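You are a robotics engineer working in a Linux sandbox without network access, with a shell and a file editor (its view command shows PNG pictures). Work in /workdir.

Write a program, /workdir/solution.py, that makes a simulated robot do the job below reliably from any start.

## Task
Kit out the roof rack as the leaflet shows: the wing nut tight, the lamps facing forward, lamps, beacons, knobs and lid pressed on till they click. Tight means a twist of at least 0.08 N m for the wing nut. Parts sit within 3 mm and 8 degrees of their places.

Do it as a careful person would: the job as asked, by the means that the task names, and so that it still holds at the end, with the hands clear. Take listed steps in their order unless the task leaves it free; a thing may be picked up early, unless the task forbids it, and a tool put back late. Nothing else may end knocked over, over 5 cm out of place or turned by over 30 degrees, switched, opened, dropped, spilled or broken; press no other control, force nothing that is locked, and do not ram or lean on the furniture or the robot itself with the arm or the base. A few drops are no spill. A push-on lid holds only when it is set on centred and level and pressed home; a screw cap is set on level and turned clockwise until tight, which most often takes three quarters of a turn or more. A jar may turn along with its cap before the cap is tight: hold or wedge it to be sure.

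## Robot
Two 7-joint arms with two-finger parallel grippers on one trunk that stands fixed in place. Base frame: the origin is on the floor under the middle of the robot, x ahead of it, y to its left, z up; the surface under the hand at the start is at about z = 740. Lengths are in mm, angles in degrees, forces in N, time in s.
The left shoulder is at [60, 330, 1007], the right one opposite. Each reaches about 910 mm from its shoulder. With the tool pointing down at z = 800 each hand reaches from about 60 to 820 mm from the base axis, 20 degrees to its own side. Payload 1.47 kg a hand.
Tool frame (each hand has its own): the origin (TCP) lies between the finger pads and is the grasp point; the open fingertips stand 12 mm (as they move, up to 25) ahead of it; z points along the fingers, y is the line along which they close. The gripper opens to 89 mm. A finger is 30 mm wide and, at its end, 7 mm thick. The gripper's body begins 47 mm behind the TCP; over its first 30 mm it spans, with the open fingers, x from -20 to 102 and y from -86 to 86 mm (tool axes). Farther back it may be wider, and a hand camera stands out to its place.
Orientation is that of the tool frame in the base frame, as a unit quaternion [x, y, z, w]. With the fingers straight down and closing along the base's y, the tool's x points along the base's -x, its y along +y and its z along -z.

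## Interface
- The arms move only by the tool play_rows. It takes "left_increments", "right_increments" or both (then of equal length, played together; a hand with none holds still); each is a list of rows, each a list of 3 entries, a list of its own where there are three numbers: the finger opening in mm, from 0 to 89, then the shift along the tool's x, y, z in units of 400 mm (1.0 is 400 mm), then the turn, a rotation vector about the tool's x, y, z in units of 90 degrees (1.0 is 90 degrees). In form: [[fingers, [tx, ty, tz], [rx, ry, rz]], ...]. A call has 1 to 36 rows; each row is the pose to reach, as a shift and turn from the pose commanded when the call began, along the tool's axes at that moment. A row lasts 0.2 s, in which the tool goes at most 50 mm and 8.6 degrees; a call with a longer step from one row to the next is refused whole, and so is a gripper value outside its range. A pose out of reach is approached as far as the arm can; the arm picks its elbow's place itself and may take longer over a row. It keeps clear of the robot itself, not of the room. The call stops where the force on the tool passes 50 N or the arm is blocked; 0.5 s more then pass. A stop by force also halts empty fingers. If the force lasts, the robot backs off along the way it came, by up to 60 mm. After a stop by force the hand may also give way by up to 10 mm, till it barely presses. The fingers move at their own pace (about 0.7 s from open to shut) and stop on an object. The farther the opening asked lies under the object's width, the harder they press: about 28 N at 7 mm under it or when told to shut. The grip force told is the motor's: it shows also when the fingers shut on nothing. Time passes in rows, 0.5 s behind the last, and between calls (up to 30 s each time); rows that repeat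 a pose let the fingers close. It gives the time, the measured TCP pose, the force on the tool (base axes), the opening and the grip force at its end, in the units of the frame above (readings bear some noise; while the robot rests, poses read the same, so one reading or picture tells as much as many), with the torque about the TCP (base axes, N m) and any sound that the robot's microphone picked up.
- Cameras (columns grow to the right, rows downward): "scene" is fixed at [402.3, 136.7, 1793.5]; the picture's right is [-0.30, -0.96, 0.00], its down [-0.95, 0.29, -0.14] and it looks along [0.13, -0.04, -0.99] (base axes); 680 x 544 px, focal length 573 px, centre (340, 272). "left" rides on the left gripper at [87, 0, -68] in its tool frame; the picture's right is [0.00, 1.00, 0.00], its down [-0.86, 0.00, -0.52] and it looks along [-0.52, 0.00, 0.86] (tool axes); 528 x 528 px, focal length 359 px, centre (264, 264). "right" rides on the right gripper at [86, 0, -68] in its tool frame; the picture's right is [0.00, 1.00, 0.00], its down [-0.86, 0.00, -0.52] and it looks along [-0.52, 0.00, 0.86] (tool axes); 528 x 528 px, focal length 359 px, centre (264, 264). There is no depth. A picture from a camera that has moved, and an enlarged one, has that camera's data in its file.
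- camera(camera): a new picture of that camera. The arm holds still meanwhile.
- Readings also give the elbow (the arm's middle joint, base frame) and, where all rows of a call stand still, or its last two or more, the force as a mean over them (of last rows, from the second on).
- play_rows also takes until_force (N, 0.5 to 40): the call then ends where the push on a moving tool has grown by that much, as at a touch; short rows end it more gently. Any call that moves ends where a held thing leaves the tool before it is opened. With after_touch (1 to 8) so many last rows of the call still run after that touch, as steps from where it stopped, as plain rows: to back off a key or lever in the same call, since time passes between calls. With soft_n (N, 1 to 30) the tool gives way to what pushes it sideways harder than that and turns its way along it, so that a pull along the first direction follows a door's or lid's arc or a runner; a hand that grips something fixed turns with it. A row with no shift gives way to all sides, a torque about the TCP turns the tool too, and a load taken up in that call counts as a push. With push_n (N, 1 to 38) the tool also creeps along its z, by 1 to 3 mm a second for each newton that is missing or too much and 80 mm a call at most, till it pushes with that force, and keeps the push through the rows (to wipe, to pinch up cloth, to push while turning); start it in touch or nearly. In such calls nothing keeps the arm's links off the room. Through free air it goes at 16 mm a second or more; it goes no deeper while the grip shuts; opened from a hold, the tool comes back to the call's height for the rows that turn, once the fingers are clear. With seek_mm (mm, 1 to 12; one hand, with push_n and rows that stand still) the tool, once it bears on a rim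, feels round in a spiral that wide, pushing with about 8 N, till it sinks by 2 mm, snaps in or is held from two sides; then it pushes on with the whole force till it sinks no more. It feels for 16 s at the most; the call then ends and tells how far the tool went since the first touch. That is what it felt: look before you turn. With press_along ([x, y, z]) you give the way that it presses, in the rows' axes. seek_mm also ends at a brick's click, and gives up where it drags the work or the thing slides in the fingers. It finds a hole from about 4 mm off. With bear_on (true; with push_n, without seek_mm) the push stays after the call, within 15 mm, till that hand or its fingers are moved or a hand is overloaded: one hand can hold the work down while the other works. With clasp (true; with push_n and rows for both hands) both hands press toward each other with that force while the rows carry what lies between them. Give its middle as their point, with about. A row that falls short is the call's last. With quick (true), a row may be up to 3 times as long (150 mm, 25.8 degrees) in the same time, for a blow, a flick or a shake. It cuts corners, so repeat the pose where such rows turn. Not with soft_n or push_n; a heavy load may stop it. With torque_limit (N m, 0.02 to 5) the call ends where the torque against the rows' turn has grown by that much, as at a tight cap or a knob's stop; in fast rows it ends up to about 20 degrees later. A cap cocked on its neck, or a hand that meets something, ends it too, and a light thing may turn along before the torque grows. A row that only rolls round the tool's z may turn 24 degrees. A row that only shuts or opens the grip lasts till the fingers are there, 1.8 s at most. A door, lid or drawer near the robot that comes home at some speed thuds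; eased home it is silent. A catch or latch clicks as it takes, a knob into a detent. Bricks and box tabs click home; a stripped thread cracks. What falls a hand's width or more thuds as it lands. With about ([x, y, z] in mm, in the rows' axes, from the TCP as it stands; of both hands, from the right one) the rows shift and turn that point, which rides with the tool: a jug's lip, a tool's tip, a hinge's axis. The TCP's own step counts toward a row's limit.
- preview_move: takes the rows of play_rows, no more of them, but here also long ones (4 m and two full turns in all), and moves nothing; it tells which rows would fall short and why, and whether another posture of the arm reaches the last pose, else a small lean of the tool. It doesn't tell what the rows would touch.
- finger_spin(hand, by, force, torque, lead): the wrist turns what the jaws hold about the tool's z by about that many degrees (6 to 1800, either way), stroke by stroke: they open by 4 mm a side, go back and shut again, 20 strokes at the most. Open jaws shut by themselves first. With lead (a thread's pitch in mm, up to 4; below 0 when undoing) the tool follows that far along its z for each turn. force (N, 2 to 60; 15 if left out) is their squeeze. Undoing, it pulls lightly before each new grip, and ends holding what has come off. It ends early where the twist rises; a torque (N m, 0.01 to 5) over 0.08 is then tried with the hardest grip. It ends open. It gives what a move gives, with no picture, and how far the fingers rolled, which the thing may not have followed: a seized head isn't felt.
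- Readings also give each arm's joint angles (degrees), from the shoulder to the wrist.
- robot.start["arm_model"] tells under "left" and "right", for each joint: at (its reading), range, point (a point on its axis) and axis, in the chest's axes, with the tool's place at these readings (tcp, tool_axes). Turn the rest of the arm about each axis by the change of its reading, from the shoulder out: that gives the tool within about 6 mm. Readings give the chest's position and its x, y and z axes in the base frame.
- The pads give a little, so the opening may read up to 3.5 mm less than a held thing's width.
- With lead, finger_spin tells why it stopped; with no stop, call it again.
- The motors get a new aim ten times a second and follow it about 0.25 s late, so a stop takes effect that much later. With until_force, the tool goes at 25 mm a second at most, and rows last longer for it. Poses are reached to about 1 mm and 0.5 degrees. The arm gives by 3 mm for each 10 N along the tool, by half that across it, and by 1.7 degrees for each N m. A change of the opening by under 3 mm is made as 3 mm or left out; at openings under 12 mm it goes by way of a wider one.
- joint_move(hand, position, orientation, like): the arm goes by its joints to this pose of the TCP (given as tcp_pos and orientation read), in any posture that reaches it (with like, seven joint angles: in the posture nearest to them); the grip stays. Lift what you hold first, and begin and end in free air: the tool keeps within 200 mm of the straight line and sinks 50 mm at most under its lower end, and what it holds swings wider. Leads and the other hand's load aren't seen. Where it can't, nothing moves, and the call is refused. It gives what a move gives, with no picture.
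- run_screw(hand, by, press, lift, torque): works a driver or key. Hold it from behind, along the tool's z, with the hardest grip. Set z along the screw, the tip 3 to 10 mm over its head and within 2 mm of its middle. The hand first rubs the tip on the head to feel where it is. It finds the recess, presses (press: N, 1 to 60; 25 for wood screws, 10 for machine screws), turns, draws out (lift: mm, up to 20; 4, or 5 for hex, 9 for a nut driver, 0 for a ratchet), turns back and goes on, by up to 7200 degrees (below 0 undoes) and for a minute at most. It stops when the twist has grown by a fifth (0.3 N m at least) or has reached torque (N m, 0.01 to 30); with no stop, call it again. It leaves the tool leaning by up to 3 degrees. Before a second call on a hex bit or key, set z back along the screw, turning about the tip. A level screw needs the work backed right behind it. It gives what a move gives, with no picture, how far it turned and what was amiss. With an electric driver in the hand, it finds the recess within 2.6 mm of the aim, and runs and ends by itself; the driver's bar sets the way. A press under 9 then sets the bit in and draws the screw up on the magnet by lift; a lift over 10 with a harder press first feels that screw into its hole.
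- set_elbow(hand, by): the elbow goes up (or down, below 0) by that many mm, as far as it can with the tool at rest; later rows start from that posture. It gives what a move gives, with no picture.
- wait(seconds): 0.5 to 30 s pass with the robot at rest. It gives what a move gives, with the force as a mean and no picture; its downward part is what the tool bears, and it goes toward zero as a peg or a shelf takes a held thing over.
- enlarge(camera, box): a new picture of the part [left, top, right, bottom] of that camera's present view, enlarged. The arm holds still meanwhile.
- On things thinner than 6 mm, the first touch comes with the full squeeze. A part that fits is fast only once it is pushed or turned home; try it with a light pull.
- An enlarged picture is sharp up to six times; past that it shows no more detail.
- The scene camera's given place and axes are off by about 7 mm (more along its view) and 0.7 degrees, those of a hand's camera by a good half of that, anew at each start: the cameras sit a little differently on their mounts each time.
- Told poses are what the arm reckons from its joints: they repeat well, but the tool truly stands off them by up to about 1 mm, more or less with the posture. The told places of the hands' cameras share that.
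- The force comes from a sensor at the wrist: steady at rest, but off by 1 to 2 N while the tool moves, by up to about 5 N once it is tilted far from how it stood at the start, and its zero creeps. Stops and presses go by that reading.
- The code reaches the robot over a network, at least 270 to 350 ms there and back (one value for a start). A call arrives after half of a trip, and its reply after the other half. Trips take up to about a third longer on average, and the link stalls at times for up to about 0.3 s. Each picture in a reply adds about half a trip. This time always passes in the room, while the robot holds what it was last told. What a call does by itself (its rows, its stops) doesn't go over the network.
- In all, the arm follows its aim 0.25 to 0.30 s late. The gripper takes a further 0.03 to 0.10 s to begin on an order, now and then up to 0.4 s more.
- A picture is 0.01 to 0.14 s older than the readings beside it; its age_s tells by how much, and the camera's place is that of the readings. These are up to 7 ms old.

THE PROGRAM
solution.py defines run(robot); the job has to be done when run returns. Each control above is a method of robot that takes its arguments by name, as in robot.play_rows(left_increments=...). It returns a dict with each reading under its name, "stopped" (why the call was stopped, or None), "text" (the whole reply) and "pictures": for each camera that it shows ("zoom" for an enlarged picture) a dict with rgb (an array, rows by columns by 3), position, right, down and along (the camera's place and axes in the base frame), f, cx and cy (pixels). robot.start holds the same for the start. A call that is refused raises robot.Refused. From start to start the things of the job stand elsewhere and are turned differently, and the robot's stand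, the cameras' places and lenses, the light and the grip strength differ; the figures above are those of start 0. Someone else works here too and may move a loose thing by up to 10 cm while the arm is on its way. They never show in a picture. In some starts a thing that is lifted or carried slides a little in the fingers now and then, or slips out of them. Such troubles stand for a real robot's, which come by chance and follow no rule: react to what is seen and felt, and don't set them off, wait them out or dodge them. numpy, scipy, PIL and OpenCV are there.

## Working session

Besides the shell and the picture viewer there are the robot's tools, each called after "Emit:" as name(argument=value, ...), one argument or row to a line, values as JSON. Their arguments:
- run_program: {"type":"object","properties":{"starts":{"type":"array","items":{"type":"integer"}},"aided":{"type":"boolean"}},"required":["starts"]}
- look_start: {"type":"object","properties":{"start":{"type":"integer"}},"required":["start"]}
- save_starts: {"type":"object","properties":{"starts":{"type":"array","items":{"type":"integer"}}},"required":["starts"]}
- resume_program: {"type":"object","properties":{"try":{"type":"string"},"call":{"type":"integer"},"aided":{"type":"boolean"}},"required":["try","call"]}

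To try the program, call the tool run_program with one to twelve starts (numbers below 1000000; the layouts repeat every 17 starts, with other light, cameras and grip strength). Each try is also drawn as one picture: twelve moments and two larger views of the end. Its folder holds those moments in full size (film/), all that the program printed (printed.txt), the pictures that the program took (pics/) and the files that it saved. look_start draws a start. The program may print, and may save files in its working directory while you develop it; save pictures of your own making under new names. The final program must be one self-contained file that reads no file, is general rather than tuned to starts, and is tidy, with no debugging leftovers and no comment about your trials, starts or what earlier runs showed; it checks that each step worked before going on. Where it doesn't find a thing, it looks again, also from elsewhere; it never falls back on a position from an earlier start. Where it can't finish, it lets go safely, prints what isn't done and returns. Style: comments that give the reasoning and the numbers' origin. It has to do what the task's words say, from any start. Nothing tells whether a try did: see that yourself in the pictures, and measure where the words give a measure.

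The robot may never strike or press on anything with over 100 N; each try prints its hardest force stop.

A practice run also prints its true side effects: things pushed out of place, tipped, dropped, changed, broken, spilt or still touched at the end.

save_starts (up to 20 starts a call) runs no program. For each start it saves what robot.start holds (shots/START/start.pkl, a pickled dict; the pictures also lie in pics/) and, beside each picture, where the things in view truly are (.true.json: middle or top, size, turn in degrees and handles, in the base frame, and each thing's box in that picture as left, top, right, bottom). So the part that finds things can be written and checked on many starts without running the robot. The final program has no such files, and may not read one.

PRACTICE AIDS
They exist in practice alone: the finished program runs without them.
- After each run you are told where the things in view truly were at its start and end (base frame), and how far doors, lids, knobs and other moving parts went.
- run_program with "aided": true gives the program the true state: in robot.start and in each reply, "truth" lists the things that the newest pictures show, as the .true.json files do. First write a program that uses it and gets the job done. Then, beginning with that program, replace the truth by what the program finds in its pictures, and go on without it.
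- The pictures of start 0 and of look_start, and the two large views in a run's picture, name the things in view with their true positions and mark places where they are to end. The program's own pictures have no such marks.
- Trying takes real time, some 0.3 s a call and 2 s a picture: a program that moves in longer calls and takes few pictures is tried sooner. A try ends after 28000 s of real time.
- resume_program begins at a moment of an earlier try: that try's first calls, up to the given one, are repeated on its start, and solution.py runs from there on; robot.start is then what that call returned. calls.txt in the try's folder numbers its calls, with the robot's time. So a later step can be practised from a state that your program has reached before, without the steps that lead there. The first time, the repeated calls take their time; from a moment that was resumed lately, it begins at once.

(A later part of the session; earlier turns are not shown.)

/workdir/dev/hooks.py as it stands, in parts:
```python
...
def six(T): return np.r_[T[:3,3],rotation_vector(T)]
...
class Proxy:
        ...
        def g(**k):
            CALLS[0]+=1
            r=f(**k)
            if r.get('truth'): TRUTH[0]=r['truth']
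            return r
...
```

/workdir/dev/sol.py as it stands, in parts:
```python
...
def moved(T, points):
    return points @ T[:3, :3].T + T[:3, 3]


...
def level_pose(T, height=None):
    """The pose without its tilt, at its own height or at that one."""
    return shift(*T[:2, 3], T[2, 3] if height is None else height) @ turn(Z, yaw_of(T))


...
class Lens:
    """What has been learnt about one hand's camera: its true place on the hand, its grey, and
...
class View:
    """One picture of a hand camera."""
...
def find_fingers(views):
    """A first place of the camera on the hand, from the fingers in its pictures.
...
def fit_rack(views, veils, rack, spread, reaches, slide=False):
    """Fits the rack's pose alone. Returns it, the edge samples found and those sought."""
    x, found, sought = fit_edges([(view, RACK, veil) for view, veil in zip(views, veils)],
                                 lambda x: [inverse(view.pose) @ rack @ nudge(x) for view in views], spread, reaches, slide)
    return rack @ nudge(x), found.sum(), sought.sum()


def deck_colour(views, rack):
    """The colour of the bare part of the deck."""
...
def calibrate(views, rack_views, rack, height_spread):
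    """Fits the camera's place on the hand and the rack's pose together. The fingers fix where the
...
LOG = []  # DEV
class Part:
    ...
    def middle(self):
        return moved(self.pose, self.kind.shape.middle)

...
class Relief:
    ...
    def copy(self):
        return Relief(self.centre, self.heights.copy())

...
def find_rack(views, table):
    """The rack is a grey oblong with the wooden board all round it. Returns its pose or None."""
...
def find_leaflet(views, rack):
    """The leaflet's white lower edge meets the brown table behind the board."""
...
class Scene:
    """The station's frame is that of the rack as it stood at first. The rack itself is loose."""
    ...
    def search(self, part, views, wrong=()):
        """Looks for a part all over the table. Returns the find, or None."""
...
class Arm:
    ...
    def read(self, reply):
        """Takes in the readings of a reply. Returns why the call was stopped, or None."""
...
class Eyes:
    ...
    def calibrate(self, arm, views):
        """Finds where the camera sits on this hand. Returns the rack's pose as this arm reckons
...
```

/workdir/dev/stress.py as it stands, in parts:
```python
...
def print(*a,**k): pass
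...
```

View /workdir/view/a.png

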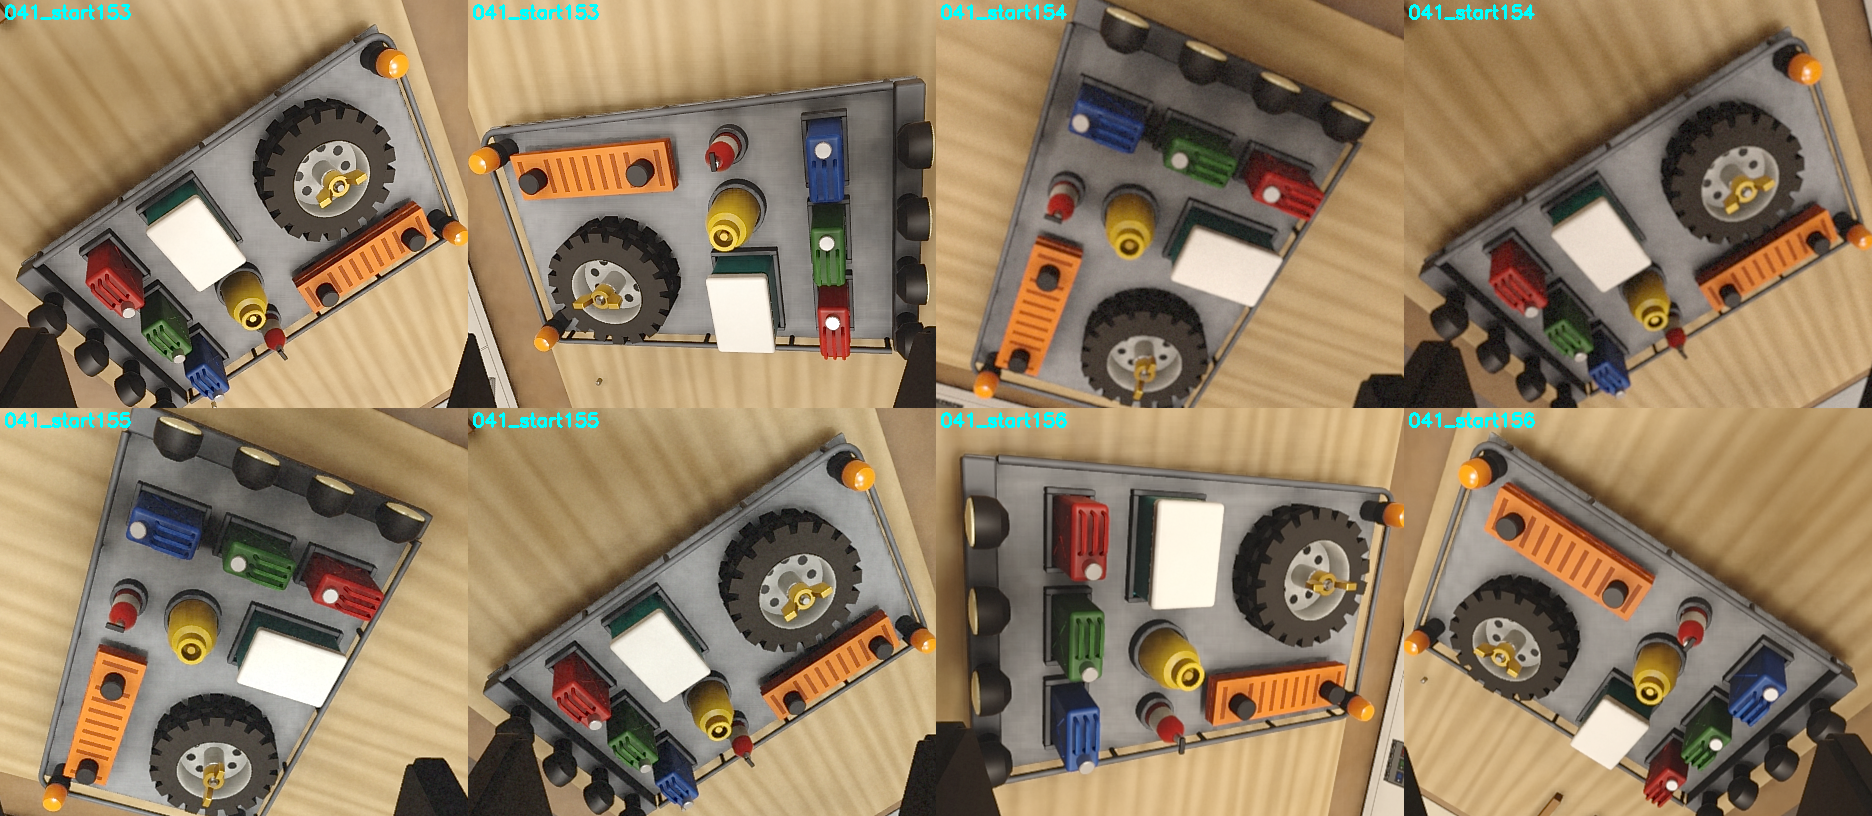

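View /workdir/runs/041_start156/film.png

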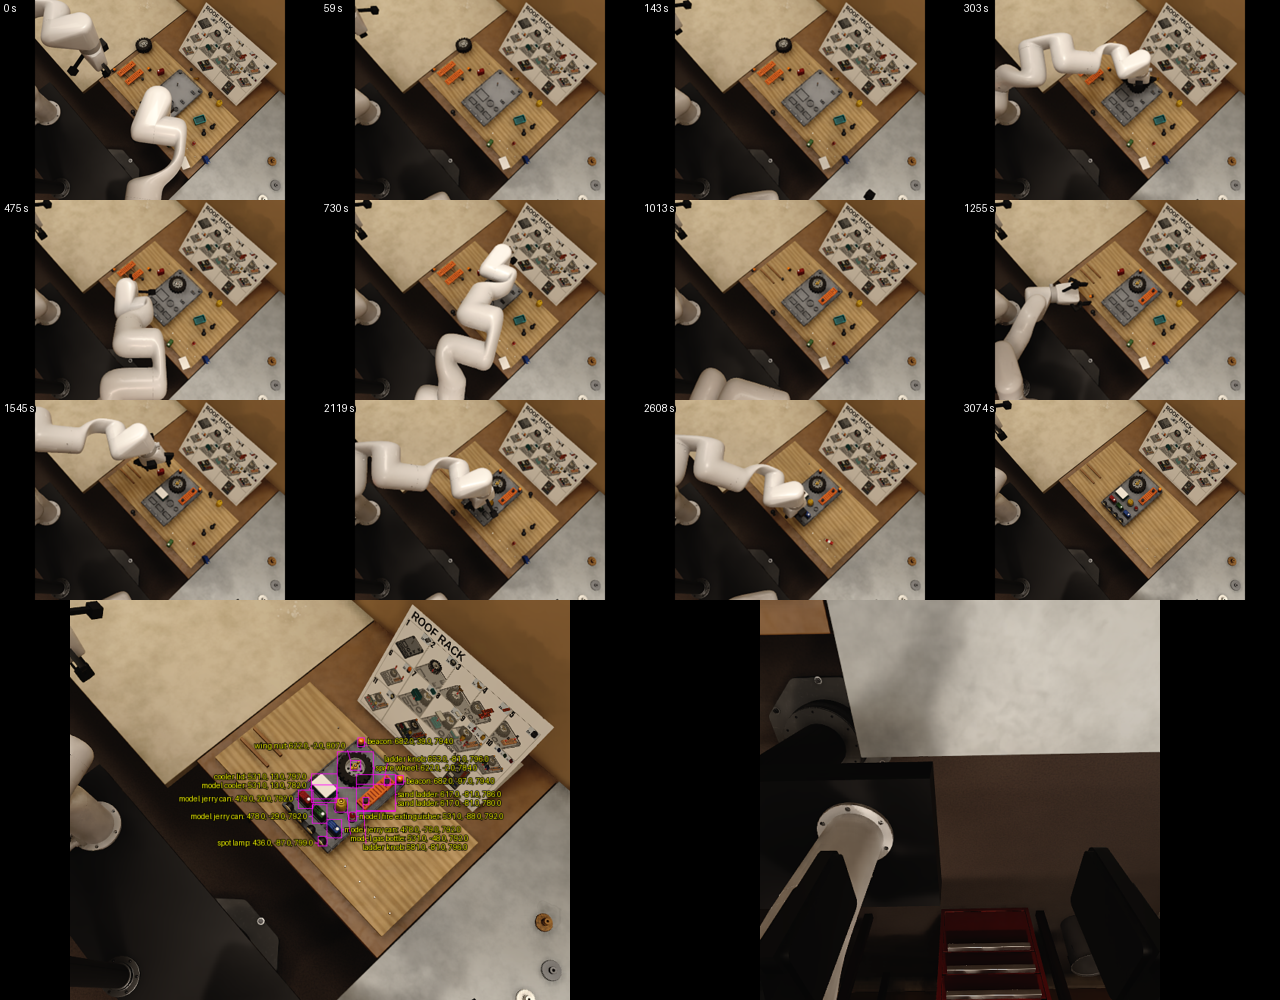

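```bash
cd /workdir; cd runs/041_start156; head -5 calls.txt; awk '{print}' calls.txt | sed -n '560,860p' | cut -c1-110 | awk 'NR%1==0' | grep -v play_rows | head -150; ls pics | sed -n '1,12p'
```

```text
1 0.2 s camera
2 0.7 s camera
3 6.8 s play_rows
4 7.9 s play_rows
5 13.5 s play_rows
562 1277.4 s camera
563 1278.1 s enlarge
565 1282.5 s enlarge
567 1292.5 s enlarge
573 1303.2 s enlarge
574 1303.8 s camera
589 1333.5 s enlarge
591 1339.7 s enlarge
593 1343.8 s camera
594 1344.4 s enlarge
597 1352.1 s joint_move
599 1355.6 s enlarge
601 1360.0 s camera
602 1360.6 s enlarge
604 1365.0 s enlarge
606 1369.3 s enlarge
612 1381.7 s enlarge
613 1382.2 s camera
621 1395.2 s enlarge
624 1403.2 s enlarge
626 1406.7 s camera
627 1407.3 s enlarge
629 1411.8 s enlarge
631 1416.4 s camera
632 1417.0 s enlarge
635 1427.1 s enlarge
637 1435.9 s enlarge
640 1442.3 s enlarge
643 1449.6 s enlarge
645 1454.2 s camera
646 1454.8 s enlarge
648 1461.8 s enlarge
650 1466.3 s enlarge
656 1479.6 s enlarge
662 1490.1 s camera
663 1490.6 s enlarge
665 1495.1 s enlarge
667 1499.6 s enlarge
673 1511.8 s enlarge
674 1512.5 s camera
688 1539.4 s enlarge
691 1546.8 s enlarge
693 1549.8 s camera
694 1550.5 s enlarge
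696 1555.0 s enlarge
698 1558.6 s camera
700 1561.2 s camera
702 1564.5 s camera
704 1568.2 s camera
707 1574.9 s camera
709 1578.4 s camera
711 1581.7 s camera
713 1585.4 s camera
716 1597.2 s camera
718 1599.8 s camera
720 1603.1 s camera
722 1607.0 s camera
725 1614.7 s camera
727 1617.6 s camera
729 1620.1 s camera
731 1622.8 s camera
734 1631.8 s camera
736 1635.5 s camera
738 1638.8 s camera
740 1642.3 s camera
743 1650.4 s camera
745 1654.0 s camera
747 1656.8 s camera
749 1660.4 s camera
752 1669.8 s enlarge
755 1677.9 s enlarge
758 1687.3 s camera
760 1690.1 s camera
763 1697.3 s joint_move
765 1700.5 s camera
767 1704.2 s camera
770 1711.9 s camera
772 1714.7 s camera
774 1717.4 s camera
776 1721.0 s camera
779 1730.8 s camera
781 1733.5 s camera
783 1736.8 s camera
785 1741.0 s camera
788 1748.2 s camera
790 1751.6 s camera
792 1754.8 s camera
794 1758.4 s camera
797 1767.4 s camera
799 1771.1 s camera
801 1773.7 s camera
803 1777.2 s camera
806 1785.3 s camera
808 1788.8 s camera
810 1792.2 s camera
812 1795.8 s camera
815 1804.1 s enlarge
817 1811.2 s enlarge
820 1819.7 s camera
822 1823.1 s camera
824 1825.9 s camera
826 1829.7 s camera
829 1838.1 s camera
831 1841.0 s camera
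833 1843.6 s camera
835 1847.3 s camera
838 1857.2 s camera
841 1863.8 s joint_move
843 1866.8 s camera
845 1870.2 s camera
847 1874.0 s camera
850 1881.8 s camera
852 1885.5 s camera
854 1888.0 s camera
856 1891.5 s camera
859 1899.5 s camera
000_left.json
000_left.png
000_right.json
000_right.png
000_scene.json
000_scene.png
001_left.json
001_left.png
002_right.json
002_right.png
009_left.json
009_left.png
```

```bash
cd /workdir; cat dev/hooks.py | head -150; ls dev
```

```text
# dev hooks, exec'd into the solution's namespace by solution.py
import pickle, sys, os, time, re
np.set_printoptions(precision=2,suppress=True,linewidth=200)
LOGF=None; CALLS=[0]; NV=[0]; T0=time.time(); NOW=[0]
def six(T): return np.r_[T[:3,3],rotation_vector(T)]
def tidy(x):
    return round(float(x),2) if isinstance(x,(float,np.floating)) else type(x)(map(tidy,x)) if type(x) in (tuple,list) else x
def note(*a):
    global LOGF
    if LOGF is None: LOGF=open('log.txt','a',buffering=1)
    print(f'#{CALLS[0]} t{NOW[0]:.0f} r{time.time()-T0:.0f}/{time.process_time():.0f}',*map(tidy,a),file=LOGF)
def trace(arm,reply):
    NOW[0]=reply['t']
    extra=[l for l in reply['text'].split('\n') if l and not re.match(r"\s*(left_|right_|chest|t: |left joints|right joints|stopped)",l)]
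    note('   .',arm.side[0],arm.tool[:3,3].round(1),'tilt',(arm.tool[:2,2]*57.3).round(1),'gap',arm.gap,reply[arm.side+'_gripper_force'],*(['J',np.degrees(arm.joints).round().astype(int)] if VERBOSE else []),'F',arm.force,'M',np.round(arm.torque,3).tolist(),(reply['stopped'] or '').split('; the commanded')[0],' / '.join(extra)[:400])
def keep(arm,view,picture):
    NV[0]+=1; view.n=NV[0]; view.call=CALLS[0]
    os.makedirs('v',exist_ok=True)
    meta={k:v for k,v in picture.items() if k!='rgb'}
    pickle.dump(dict(meta=meta,png=cv2.imencode('.png',picture['rgb'])[1],gap=arm.gap,side=arm.side,mount=arm.lens.mount,grey=arm.lens.grey,offset=arm.lens.offset,truth=TRUTH[0],load=arm.load and (JOB[0].scene.parts.index(arm.load[0]),*arm.load[1:]),state=JOB[0].scene and scene_state(JOB[0].scene)),open(f'v/{CALLS[0]:04d}.pkl','wb'))
TRUTH=[None]; VERBOSE=False
def overlay(view,items,gamma=.6):
    im=(255*(view.rgb[...,::-1]/255.)**gamma).astype('u1').copy()
    for shape,T,c in items:
        C=inverse(view.pose)@T
        for u,v in view.project(moved(C,shape.points[shape.showing(inverse(C)[:3,3])]))-.5:
            if abs(u)<5000 and abs(v)<5000: cv2.circle(im,(int(u*16),int(v*16)),24,c,-1,cv2.LINE_AA,4)
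    return im
def show(tag,part,views,found,before=None):
    os.makedirs('o',exist_ok=True); sh=part.kind.shape
    d=''
    if found is not None and before is not None:
        ax=pose(views[0].tool[:3,:3] if tag=='held' else np.eye(3),moved(before,sh.middle)); d=six(inverse(ax)@found.pose@inverse(before)@ax)
    tr=''
    if found is not None and TRUTH[0]:
        t=min(TRUTH[0],key=lambda t:np.linalg.norm(moved(found.pose,sh.middle)-t.get('centre',[0,0,0]))); tr=(t['name'],(moved(found.pose,sh.middle)-t['centre']).round(1).tolist(),t.get('tilt'),t.get('yaw'))
    note(tag,part.kind.name,[v.call for v in views],'none' if found is None else f'{moved(found.pose,sh.middle)} tilt {angle_between(found.pose[:3,2],Z):.1f} yaw {np.degrees(np.arctan2(found.pose[1,0],found.pose[0,0])):.0f} c{found.colour:.2f} e{found.edges:.2f}',d,tr)
    for v in views:
        im=cv2.resize(overlay(v,([(sh,before,(0,0,255))] if before is not None else [])+([(sh,found.pose,(0,255,0))] if found is not None else [])),(352,352),interpolation=cv2.INTER_AREA)
        cv2.putText(im,f'{v.call} {tag}',(4,16),0,.55,(255,255,0),2); cv2.imwrite(f'o/{v.call:04d}_{tag}.jpg',im)
    sc=JOB[0].scene if JOB[0] else None
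    if sc: pickle.dump(dict(tag=tag,part=sc.parts.index(part),views=[v.call for v in views],before=before,found=found and tuple(found),state=scene_state(sc)),open(f'v/{CALLS[0]:04d}_{tag}.pkl','wb'))
JOB=[None]
def scene_state(sc): return dict(rack=sc.rack,station=sc.station,leaflet=sc.leaflet,parts=[{k:(STEPS.index(v) if k=='step' and v else v) for k,v in p.__dict__.items() if k!='kind'} for p in sc.parts])
def scene_from(st):
    sc=Scene(st.get('station',st['rack']),None); sc.leaflet=st['leaflet']
    for p,d in zip(sc.parts,st['parts']): p.__dict__.update(d); p.step=None if p.step is None else STEPS[p.step]
    sc.move_rack(st['rack'])
    return sc
class Proxy:
    def __init__(s,r): s._r=r; s.start=r.start; s.Refused=r.Refused
    def __getattr__(s,n):
        f=getattr(s._r,n)
        def g(**k):
            CALLS[0]+=1
            r=f(**k)
            if r.get('truth'): TRUTH[0]=r['truth']
            return r
        return g
def checkpoint(job,name=None):
    sc=job.scene; name=name or str(CALLS[0])
    if not os.path.exists('cp_start.pkl'): pickle.dump(START[0],open('cp_start.pkl','wb'))
    st=dict(calls=CALLS[0],done={STEPS.index(k):sc.parts.index(p) for k,p in job.done.items()},scene=scene_state(sc),working=job.arms.index(job.eyes.working),
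        arms=[dict({k:v for k,v in a.__dict__.items() if k not in('robot','chain','lens','load','heard')},mount=a.lens.mount,grey=a.lens.grey,offset=a.lens.offset,load=a.load and (sc.parts.index(a.load[0]),*a.load[1:])) for a in job.arms])
    pickle.dump(st,open(f'cp_{name}.pkl','wb'))
START=[None]
def begin(robot,cp=None):
    r=Proxy(robot)
    if cp is None:
        START[0]={k:v for k,v in robot.start.items()}; job=Job(r)
    else:
        st=pickle.load(open(cp,'rb')); st['start']=st.get('start') or pickle.load(open(os.path.dirname(cp)+'/cp_start.pkl','rb')); CALLS[0]=st['calls']; r.start=START[0]=st['start']; job=Job(r)
        job.eyes.scene=scene_from(st['scene']); job.eyes.working=job.arms[st['working']]; job.done={STEPS[k]:job.scene.parts[p] for k,p in st.get('done',{}).items()}
        for a,d in zip(job.arms,st['arms']):
            a.lens.mount,a.lens.grey,a.lens.offset,l=d.pop('mount'),d.pop('grey'),d.pop('offset',np.zeros(3)),d.pop('load'); a.__dict__.update(d); a.load=l and Load(job.scene.parts[l[0]],*l[1:])
        for k,p in job.done.items(): p.step=k
    JOB[0]=job
    return job
def troubled(t):
    import traceback
    note('TROUBLE',t if isinstance(t,Stuck) else 'CRASH '+traceback.format_exc())
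def steps(job,ks):
    for k in ks: note('=== STEP',k,STEPS[k].kind.name); job.do(STEPS[k])
    checkpoint(job)
def full(robot,run=globals().get('run')):
    START[0]=dict(robot.start); run(Proxy(robot)); note('=== END',len(JOB[0].done)); checkpoint(JOB[0],'end')
__pycache__
cal.pkl
cal.py
cand.py
canflip.py
case.py
col.pkl
col.py
cp_0.pkl
cp_start.pkl
data.py
det.py
dims.py
dist.py
driver_full.py
ed.py
ends.py
final.py
final_041.py
fingerfit.py
fitdev.py
gl.py
he.py
hooks.py
jd.py
kin.py
layouts.pkl
lg.sh
lib0.py
lint.py
m.py
med-11.npy
med-21.npy
med-30.npy
med0.npy
mont.py
mosaic.py
om.py
ortho.py
partfit.py
pf2.py
pinch.py
plan.py
rack.json
rackfit.py
rackposes.pkl
rf.py
rt.py
rt2.py
rv.py
shove.py
sol.py
solution_037.py
src_036
src_037
st.py
st2.py
steps.py
stress.py
summ.py
t.py
t2.py
t3.py
t4.py
t5.py
t6.py
t7.py
t8.py
verify.py
why.py
why2.py
win.py
```

```bash
cd /workdir; cat dev/mont.py; python - <<'E'
import cv2,numpy as np,glob
d='runs/041_start156/pics/'
ims=[]
for n in [691,693,694,696,698,700,713,716,718,720,722,752,755,815,817]:
    f=glob.glob(d+f'{n:03d}_*.png')[0]
    im=cv2.resize(cv2.imread(f),(380,380),interpolation=cv2.INTER_AREA); cv2.putText(im,f.split('/')[-1],(4,16),0,.55,(255,255,0),2); ims.append(im)
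cv2.imwrite('view/a.png',np.vstack([np.hstack(ims[i:i+5]) for i in (0,5,10)]))
E
cat runs/041_start156/pics/694_zoom.json; sed -n '860,1357p' runs/041_start156/calls.txt | grep -v play_rows | awk '{printf "%s:%s ",$1,substr($4,1,1)}'
```

```text
import pickle,sys,cv2,numpy as np
def mont(ims,labels,cols,size,out):
    t=[]
    for im,l in zip(ims,labels):
        im=cv2.resize(np.ascontiguousarray(im),(size,size),interpolation=cv2.INTER_AREA)
        cv2.putText(im,l,(4,14),0,0.45,(0,255,0),1); t.append(im)
    while len(t)%cols: t.append(np.zeros_like(t[0]))
    cv2.imwrite(out,np.vstack([np.hstack(t[i:i+cols]) for i in range(0,len(t),cols)]))
if __name__=='__main__':
    L=pickle.load(open(sys.argv[1],'rb'))
    idx=eval('list('+sys.argv[2]+')'); g=float(sys.argv[5]) if len(sys.argv)>5 else 0.7
    mont([(255*(L[i]['pic']['rgb'][::-1,::-1,::-1]/255.)**g).astype('u1') for i in idx],[f"{i} {L[i]['tag']}" for i in idx],int(sys.argv[3]),int(sys.argv[4]),'view/a.png')
861:c 863:c 865:c 868:c 870:c 872:c 874:c 877:e 880:e 882:c 883:e 885:e 887:e 893:e 894:c 901:e 903:e 905:c 906:e 908:e 910:c 911:e 914:e 917:e 923:e 924:c 931:e 934:e 936:c 937:e 939:e 941:c 942:e 944:e 946:e 952:e 953:c 960:e 963:e 965:c 966:e 968:e 970:c 971:e 973:e 976:e 982:e 988:c 989:e 991:e 993:e 1000:e 1001:c 1008:e 1011:e 1013:c 1014:e 1016:e 1018:c 1019:e 1021:e 1023:e 1029:e 1035:c 1036:e 1038:e 1041:e 1047:e 1053:c 1054:e 1056:e 1058:e 1064:e 1065:c 1079:e 1081:e 1083:c 1084:e 1086:e 1088:c 1089:e 1091:e 1093:e 1099:e 1105:c 1106:e 1108:e 1110:e 1116:e 1117:c 1131:e 1133:e 1135:c 1136:e 1138:e 1140:c 1141:e 1143:e 1146:e 1152:e 1158:c 1159:e 1161:e 1164:e 1171:j 1173:e 1174:c 1189:e 1191:e 1193:c 1194:e 1196:e 1198:c 1199:e 1201:e 1204:e 1210:e 1216:c 1217:e 1219:e 1222:e 1228:e 1234:c 1235:e 1237:e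 1239:e 1245:e 1246:c 1261:e 1263:e 1265:c 1266:e 1268:e 1270:e 1273:e 1275:c 1277:c 1279:c 1281:c 1284:c 1286:c 1288:c 1290:c 1292:c 1293:e 1295:e 1297:e 1303:e 1309:c 1310:e 1312:e 1314:e 1320:e 1326:c 1327:e 1329:e 1331:e 1337:e 1338:c 1345:e 1347:e 1349:c 1350:e 1352:e 1354:e 1356:e Traceback (most recent call last):
  File "<stdin>", line 5, in <module>
IndexError: list index out of range
cat: runs/041_start156/pics/694_zoom.json: No such file or directory
```

View /workdir/view/a.png

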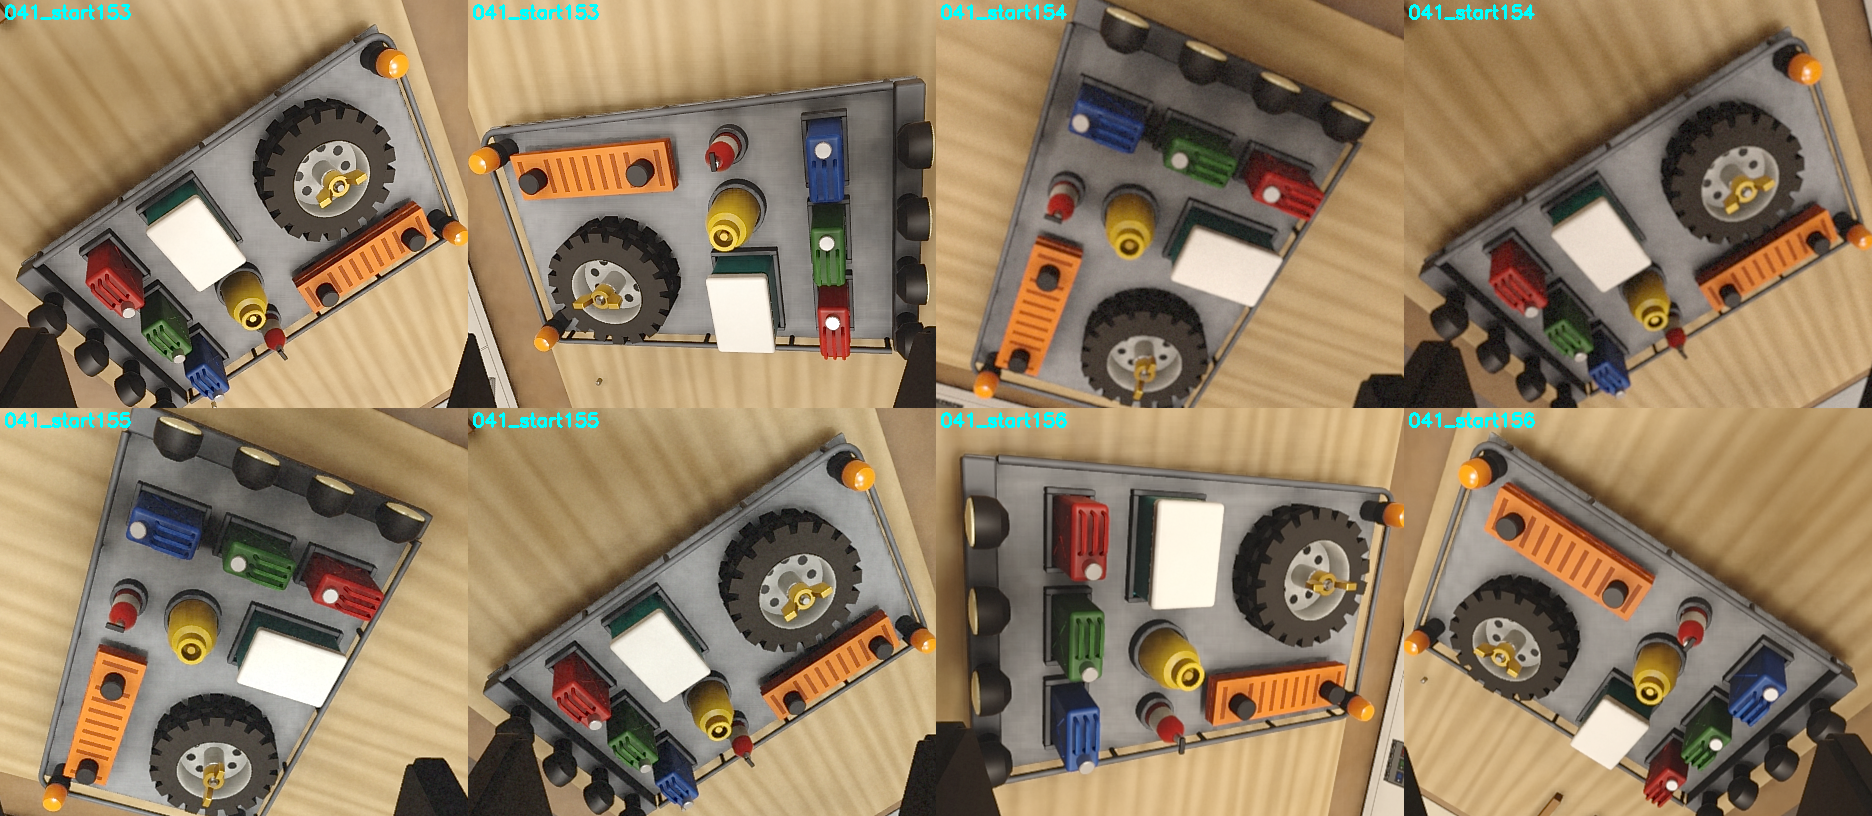

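```bash
cd /workdir; ls runs/041_start156/pics | grep png | awk -F'[_.]' '$1>600 && $1<900' | tr '\n' ' '; grep -n -E "^(1|2|9|10|11) " runs/041_start156/calls.txt; grep -c -E "camera|enlarge" runs/041_start156/calls.txt;  ls runs/041_start156/pics | grep png | sort -n | tail -5
```

```text
604_zoom.png 610_zoom.png 616_right.png 617_zoom.png 619_zoom.png 621_zoom.png 627_zoom.png 628_right.png 644_zoom.png 646_zoom.png 648_right.png 649_zoom.png 654_zoom.png 656_right.png 657_zoom.png 659_zoom.png 661_zoom.png 667_zoom.png 668_right.png 677_zoom.png 680_zoom.png 682_right.png 683_zoom.png 685_zoom.png 687_right.png 688_zoom.png 691_zoom.png 693_zoom.png 696_zoom.png 699_zoom.png 701_left.png 702_zoom.png 704_zoom.png 707_zoom.png 713_zoom.png 719_left.png 720_zoom.png 722_zoom.png 724_zoom.png 730_zoom.png 731_left.png 745_zoom.png 749_zoom.png 751_left.png 752_zoom.png 754_zoom.png 756_left.png 758_left.png 760_left.png 762_left.png 765_right.png 767_right.png 769_right.png 771_right.png 774_left.png 776_left.png 778_left.png 780_left.png 783_left.png 785_left.png 787_left.png 789_left.png 793_right.png 795_right.png 797_right.png 799_right.png 802_right.png 804_right.png 806_right.png 808_right.png 811_zoom.png 814_zoom.png 817_left.png 819_left.png 824_left.png 826_left.png 829_right.png 832_right.png 834_right.png 836_right.png 839_left.png 841_left.png 843_left.png 845_left.png 848_left.png 850_left.png 852_left.png 854_left.png 857_right.png 859_right.png 861_right.png 863_right.png 866_right.png 868_right.png 870_right.png 872_right.png 875_zoom.png 878_zoom.png 881_left.png 883_left.png 885_left.png 887_left.png 890_right.png 892_right.png 894_right.png 896_right.png 899_left.png 1:1 0.2 s camera
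2:2 0.7 s camera
9:9 17.8 s camera
10:10 20.7 s play_rows
11:11 21.0 s camera
432
1420_right.png
1421_zoom.png
1423_zoom.png
1425_zoom.png
1427_zoom.png
```

```bash
cd /workdir; python - <<'E'
import cv2,numpy as np,glob
d='runs/041_start156/pics/'
ims=[]
for n in [749,751,752,754,756,758,765,767,769,771,793,811,814,875,878]:
    f=glob.glob(d+f'{n:03d}_*.png')[0]
    im=cv2.resize(cv2.imread(f),(380,380),interpolation=cv2.INTER_AREA); cv2.putText(im,f.split('/')[-1],(4,16),0,.55,(255,255,0),2); ims.append(im)
cv2.imwrite('view/a.png',np.vstack([np.hstack(ims[i:i+5]) for i in (0,5,10)]))
E
cat runs/041_start156/pics/752_zoom.json
```

```text
{"position": [546.6, 127.3, 963.9], "right": [0.8389, -0.4811, 0.2546], "down": [-0.5385, -0.6653, 0.5172], "along": [-0.0794, -0.5709, -0.8171], "f": 1133.8, "cx": 265.6, "cy": 278.2, "age_s": 0.02}
```

View /workdir/view/a.png

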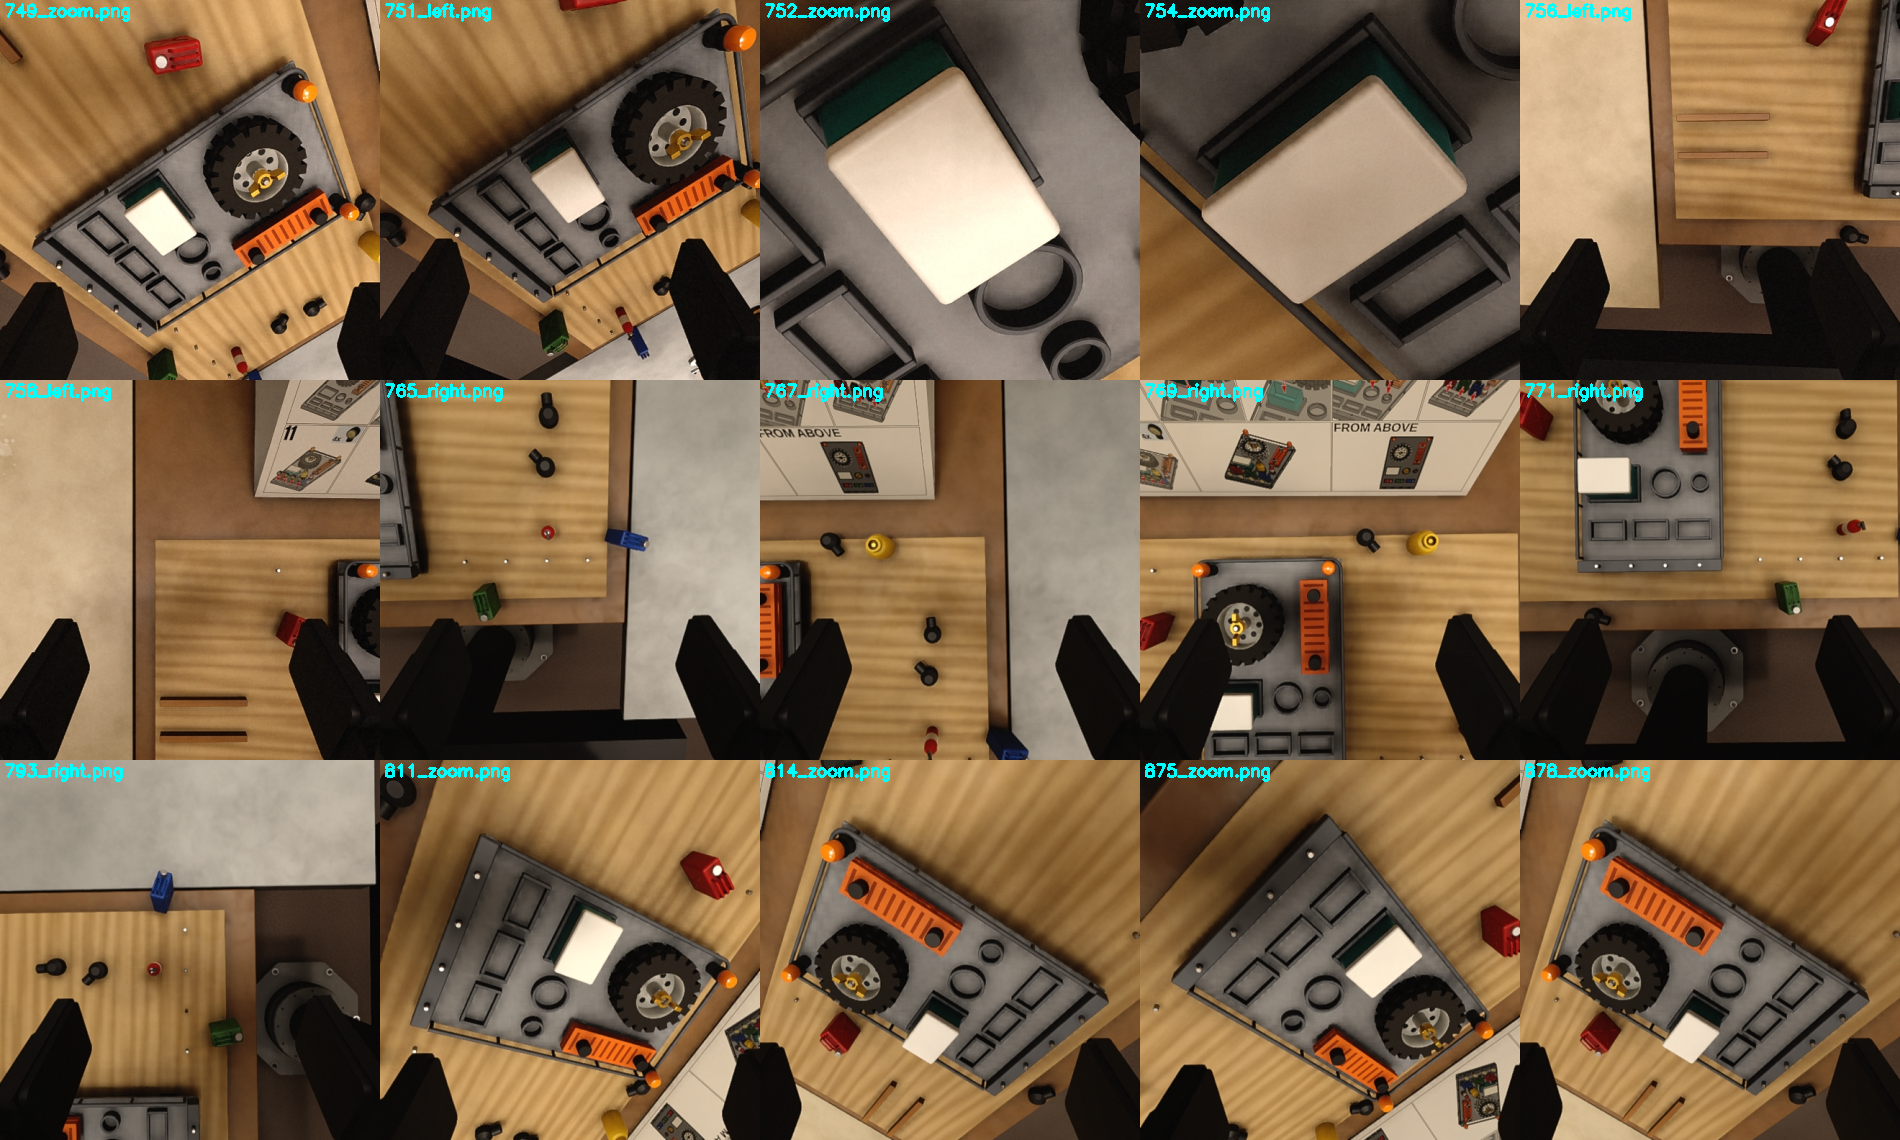

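```bash
cd /workdir; ls runs/041_start156/pics | grep png | sort -n | head -50 | tr '\n' ' '; python - <<'E'
import cv2,numpy as np,glob
d='runs/041_start156/pics/'
fs=sorted(glob.glob(d+'*.png'),key=lambda f:int(f.split('/')[-1].split('_')[0]))[3:43]
ims=[]
for f in fs:
    im=cv2.resize(cv2.imread(f),(240,240),interpolation=cv2.INTER_AREA); cv2.putText(im,f.split('/')[-1],(4,16),0,.5,(255,255,0),2); ims.append(im)
cv2.imwrite('view/a.png',np.vstack([np.hstack(ims[i:i+8]) for i in range(0,40,8)]))
E
```

```text
000_left.png 000_right.png 000_scene.png 001_left.png 002_right.png 009_left.png 011_left.png 014_left.png 016_left.png 019_left.png 021_left.png 024_left.png 026_left.png 036_right.png 039_right.png 041_right.png 044_right.png 046_right.png 049_right.png 052_right.png 056_right.png 066_left.png 069_left.png 071_left.png 073_left.png 077_right.png 079_right.png 081_right.png 084_right.png 088_left.png 090_left.png 092_left.png 095_left.png 098_left.png 101_left.png 103_left.png 105_left.png 109_right.png 111_right.png 113_right.png 115_right.png 119_right.png 121_right.png 123_right.png 125_right.png 128_right.png 129_zoom.png 131_zoom.png 135_zoom.png 145_zoom.png 
```

View /workdir/view/a.png

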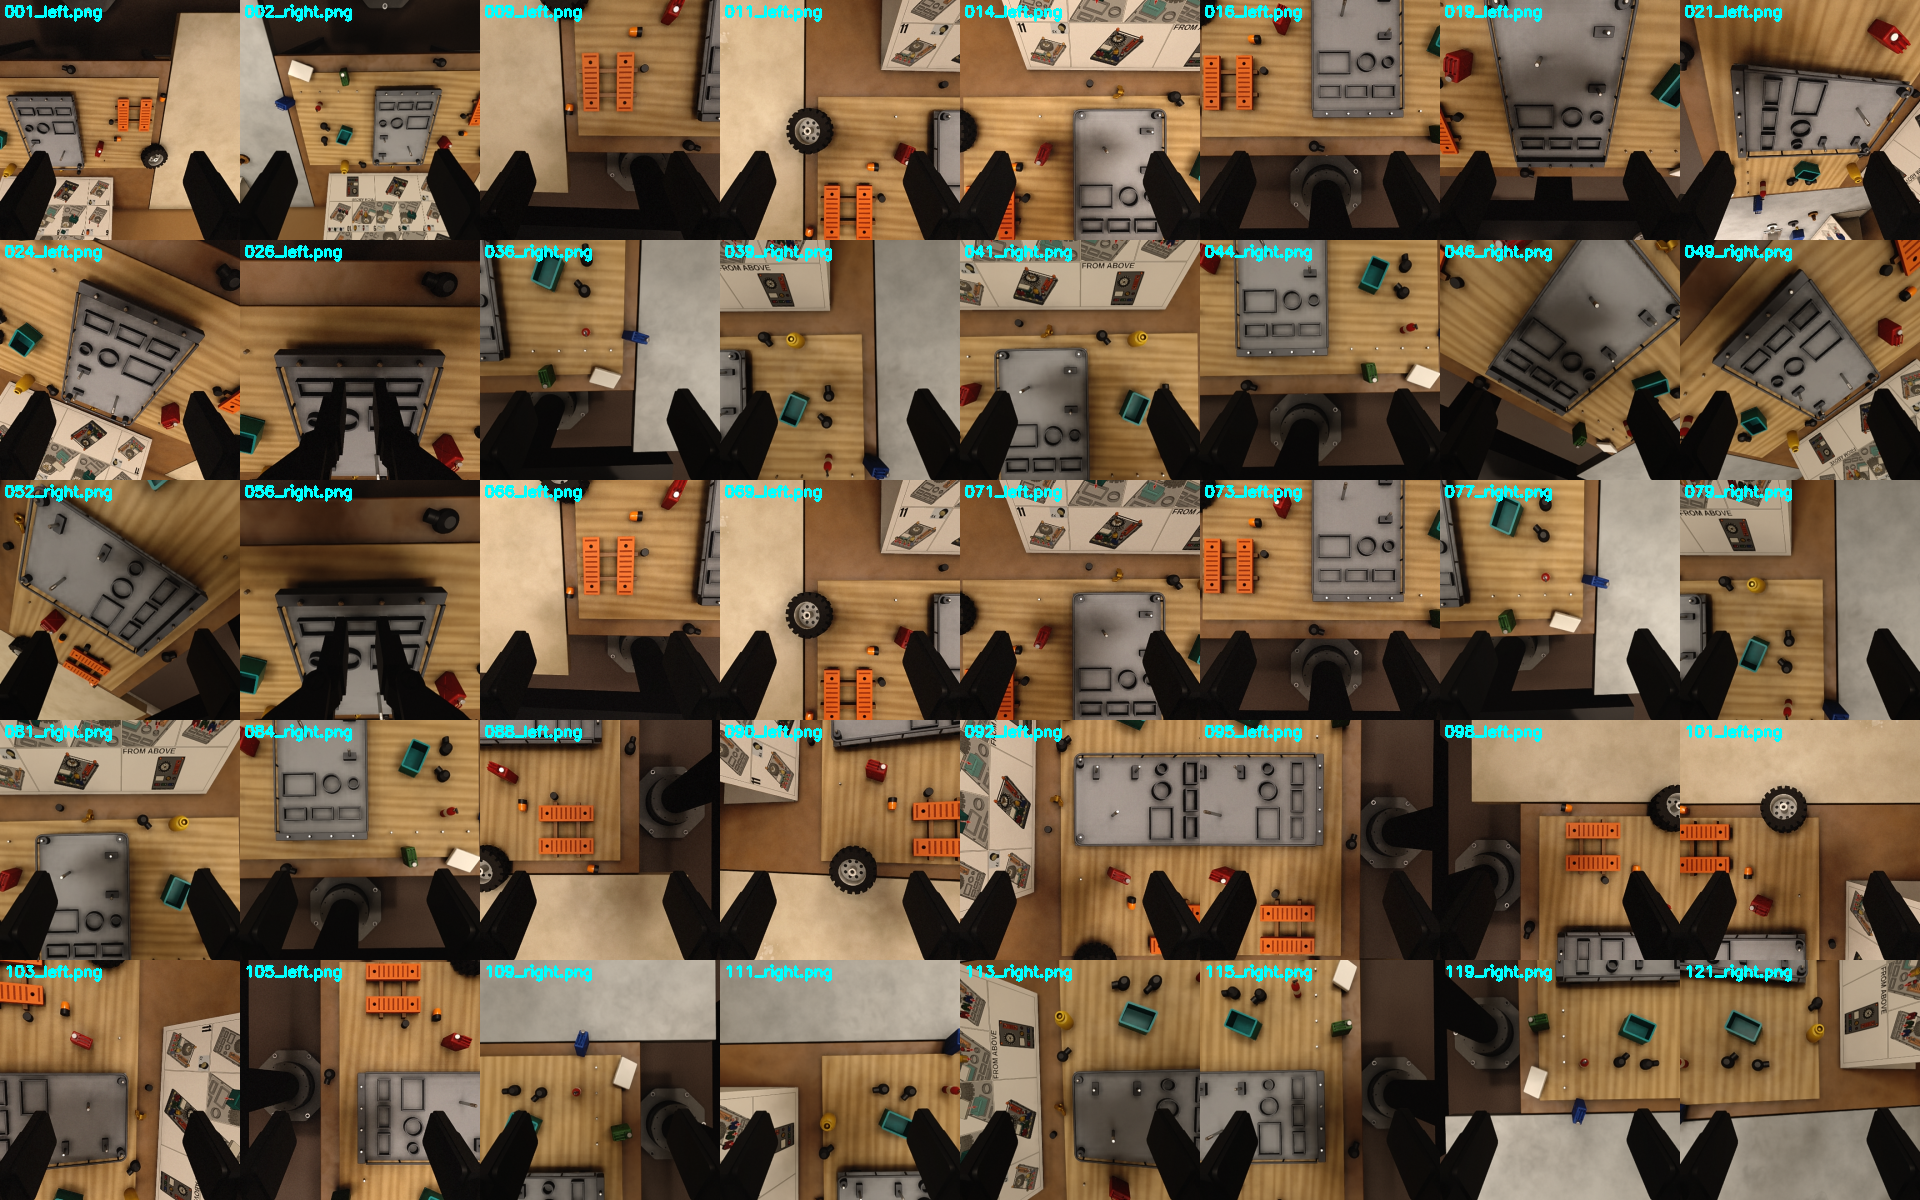

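```bash
cd /workdir; export OMP_NUM_THREADS=1 OPENBLAS_NUM_THREADS=1; cat > dev/resurvey.py <<'E'
# rebuilds the survey of a run from its saved pictures
import sys,glob,json,pickle,os
exec(open('/workdir/dev/sol.py').read()); exec(open('/workdir/dev/hooks.py').read())
note=lambda *a:None
def load(f,lens,gap=88.8):
    m=json.load(open(f[:-3]+'json')); m['rgb']=cv2.imread(f)[...,::-1].copy(); v=View(m,lens,gap); v.call=int(f.split('/')[-1].split('_')[0]); return v
def files(run): return sorted((f for f in glob.glob(f'/workdir/runs/{run}/pics/*.png') if not f.split('/')[-1].startswith('000')),key=lambda f:int(f.split('/')[-1].split('_')[0]))
def rebuild(run):
    fs=files(run); lens=dict(left=Lens(),right=Lens())
    rack0=find_rack([load(fs[0],lens['left']),load(fs[1],lens['right'])],740)
    views,racks=[],[]
    for side,ff in (('left',fs[2:10]),('right',fs[10:18])):
        assert all(side in f for f in ff)
        L=lens[side]; own=[load(f,L) for f in ff[:4]]; sides=[load(f,L) for f in ff[4:7]]
        L.mount=find_fingers(own[-2:])
        rack=fit_rack(sides,[v.behind_jaws for v in sides],rack0,[9,9,6,.2,.2,2],(12,3,1.5),True)[0]
        L.mount,rack,_=calibrate(own[-2:],sides+own[-2:],rack,6)
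        L.mount,rack,share=calibrate(own[-2:]+[load(ff[7],L,20)],sides+own[-2:],rack,2)
        L.grey=deck_colour(sides+own[-2:],rack); views+=own+sides; racks.append(rack)
    rack=level_pose(np.mean(racks,0))
    for L,own in zip(lens.values(),racks): L.offset=(rack-own)[:3,3]
    return Scene(rack,find_leaflet(views,rack)),views,lens
if __name__=='__main__':
    sc,views,lens=rebuild(sys.argv[1]); print(six(sc.rack),[l.grey for l in lens.values()])
    for p in sc.parts:
        LOG.clear(); f=sc.search(p,views)
        print(p.kind.name,f and (p.middle.round(),round(f.colour,2),round(f.edges,2)),[(moved(g.pose,p.kind.shape.middle).round().tolist(),round(g.colour,2),round(g.edges,2)) for _,g in LOG] if len(LOG)!=1 else '')
E
python dev/resurvey.py 041_start156
```

```text
[563.45 -30.1  768.87   0.     0.     0.13] [array([152.82, 140.5 , 131.75], dtype=float32), array([132.19, 124.63, 115.53], dtype=float32)]
wheel (array([653., 288., 761.]), np.float64(0.98), np.float64(0.74)) 
cooler (array([ 580., -202.,  761.]), np.float64(0.91), np.float64(0.89)) 
lid (array([ 386., -299.,  755.]), np.float64(0.92), np.float64(0.67)) 
sand ladder (array([496., 183., 760.]), np.float64(0.99), np.float64(0.83)) 
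sand ladder (array([496., 245., 760.]), np.float64(0.98), np.float64(0.9)) 
red can (array([611., 109., 771.]), np.float64(0.93), np.float64(0.79)) 
green can (array([ 397., -190.,  771.]), np.float64(0.74), np.float64(0.84)) 
blue can (array([ 468., -355.,  765.]), np.float64(0.86), np.float64(0.77)) 
gas bottle (array([ 709., -208.,  771.]), np.float64(0.98), np.float64(0.8)) 
extinguisher None []
beacon (array([446., 291., 747.]), np.float64(0.64), np.float64(0.75)) 
beacon (array([582., 167., 756.]), np.float64(0.89), np.float64(0.68)) 
wing nut (array([728., -37., 750.]), np.float64(0.9), np.float64(0.71)) 
lamp (array([370.,  46., 747.]), np.float64(0.99), np.float64(0.81)) 
lamp (array([ 606., -267.,  756.]), np.float64(0.89), np.float64(0.8)) 
lamp (array([ 715., -146.,  756.]), np.float64(0.94), np.float64(0.82)) 
lamp (array([ 553., -259.,  756.]), np.float64(0.91), np.float64(0.83)) 
knob (array([521., 148., 754.]), np.float64(0.84), np.float64(0.64)) 
knob (array([747.,  21., 745.]), np.float64(0.9), np.float64(0.82)) 
```

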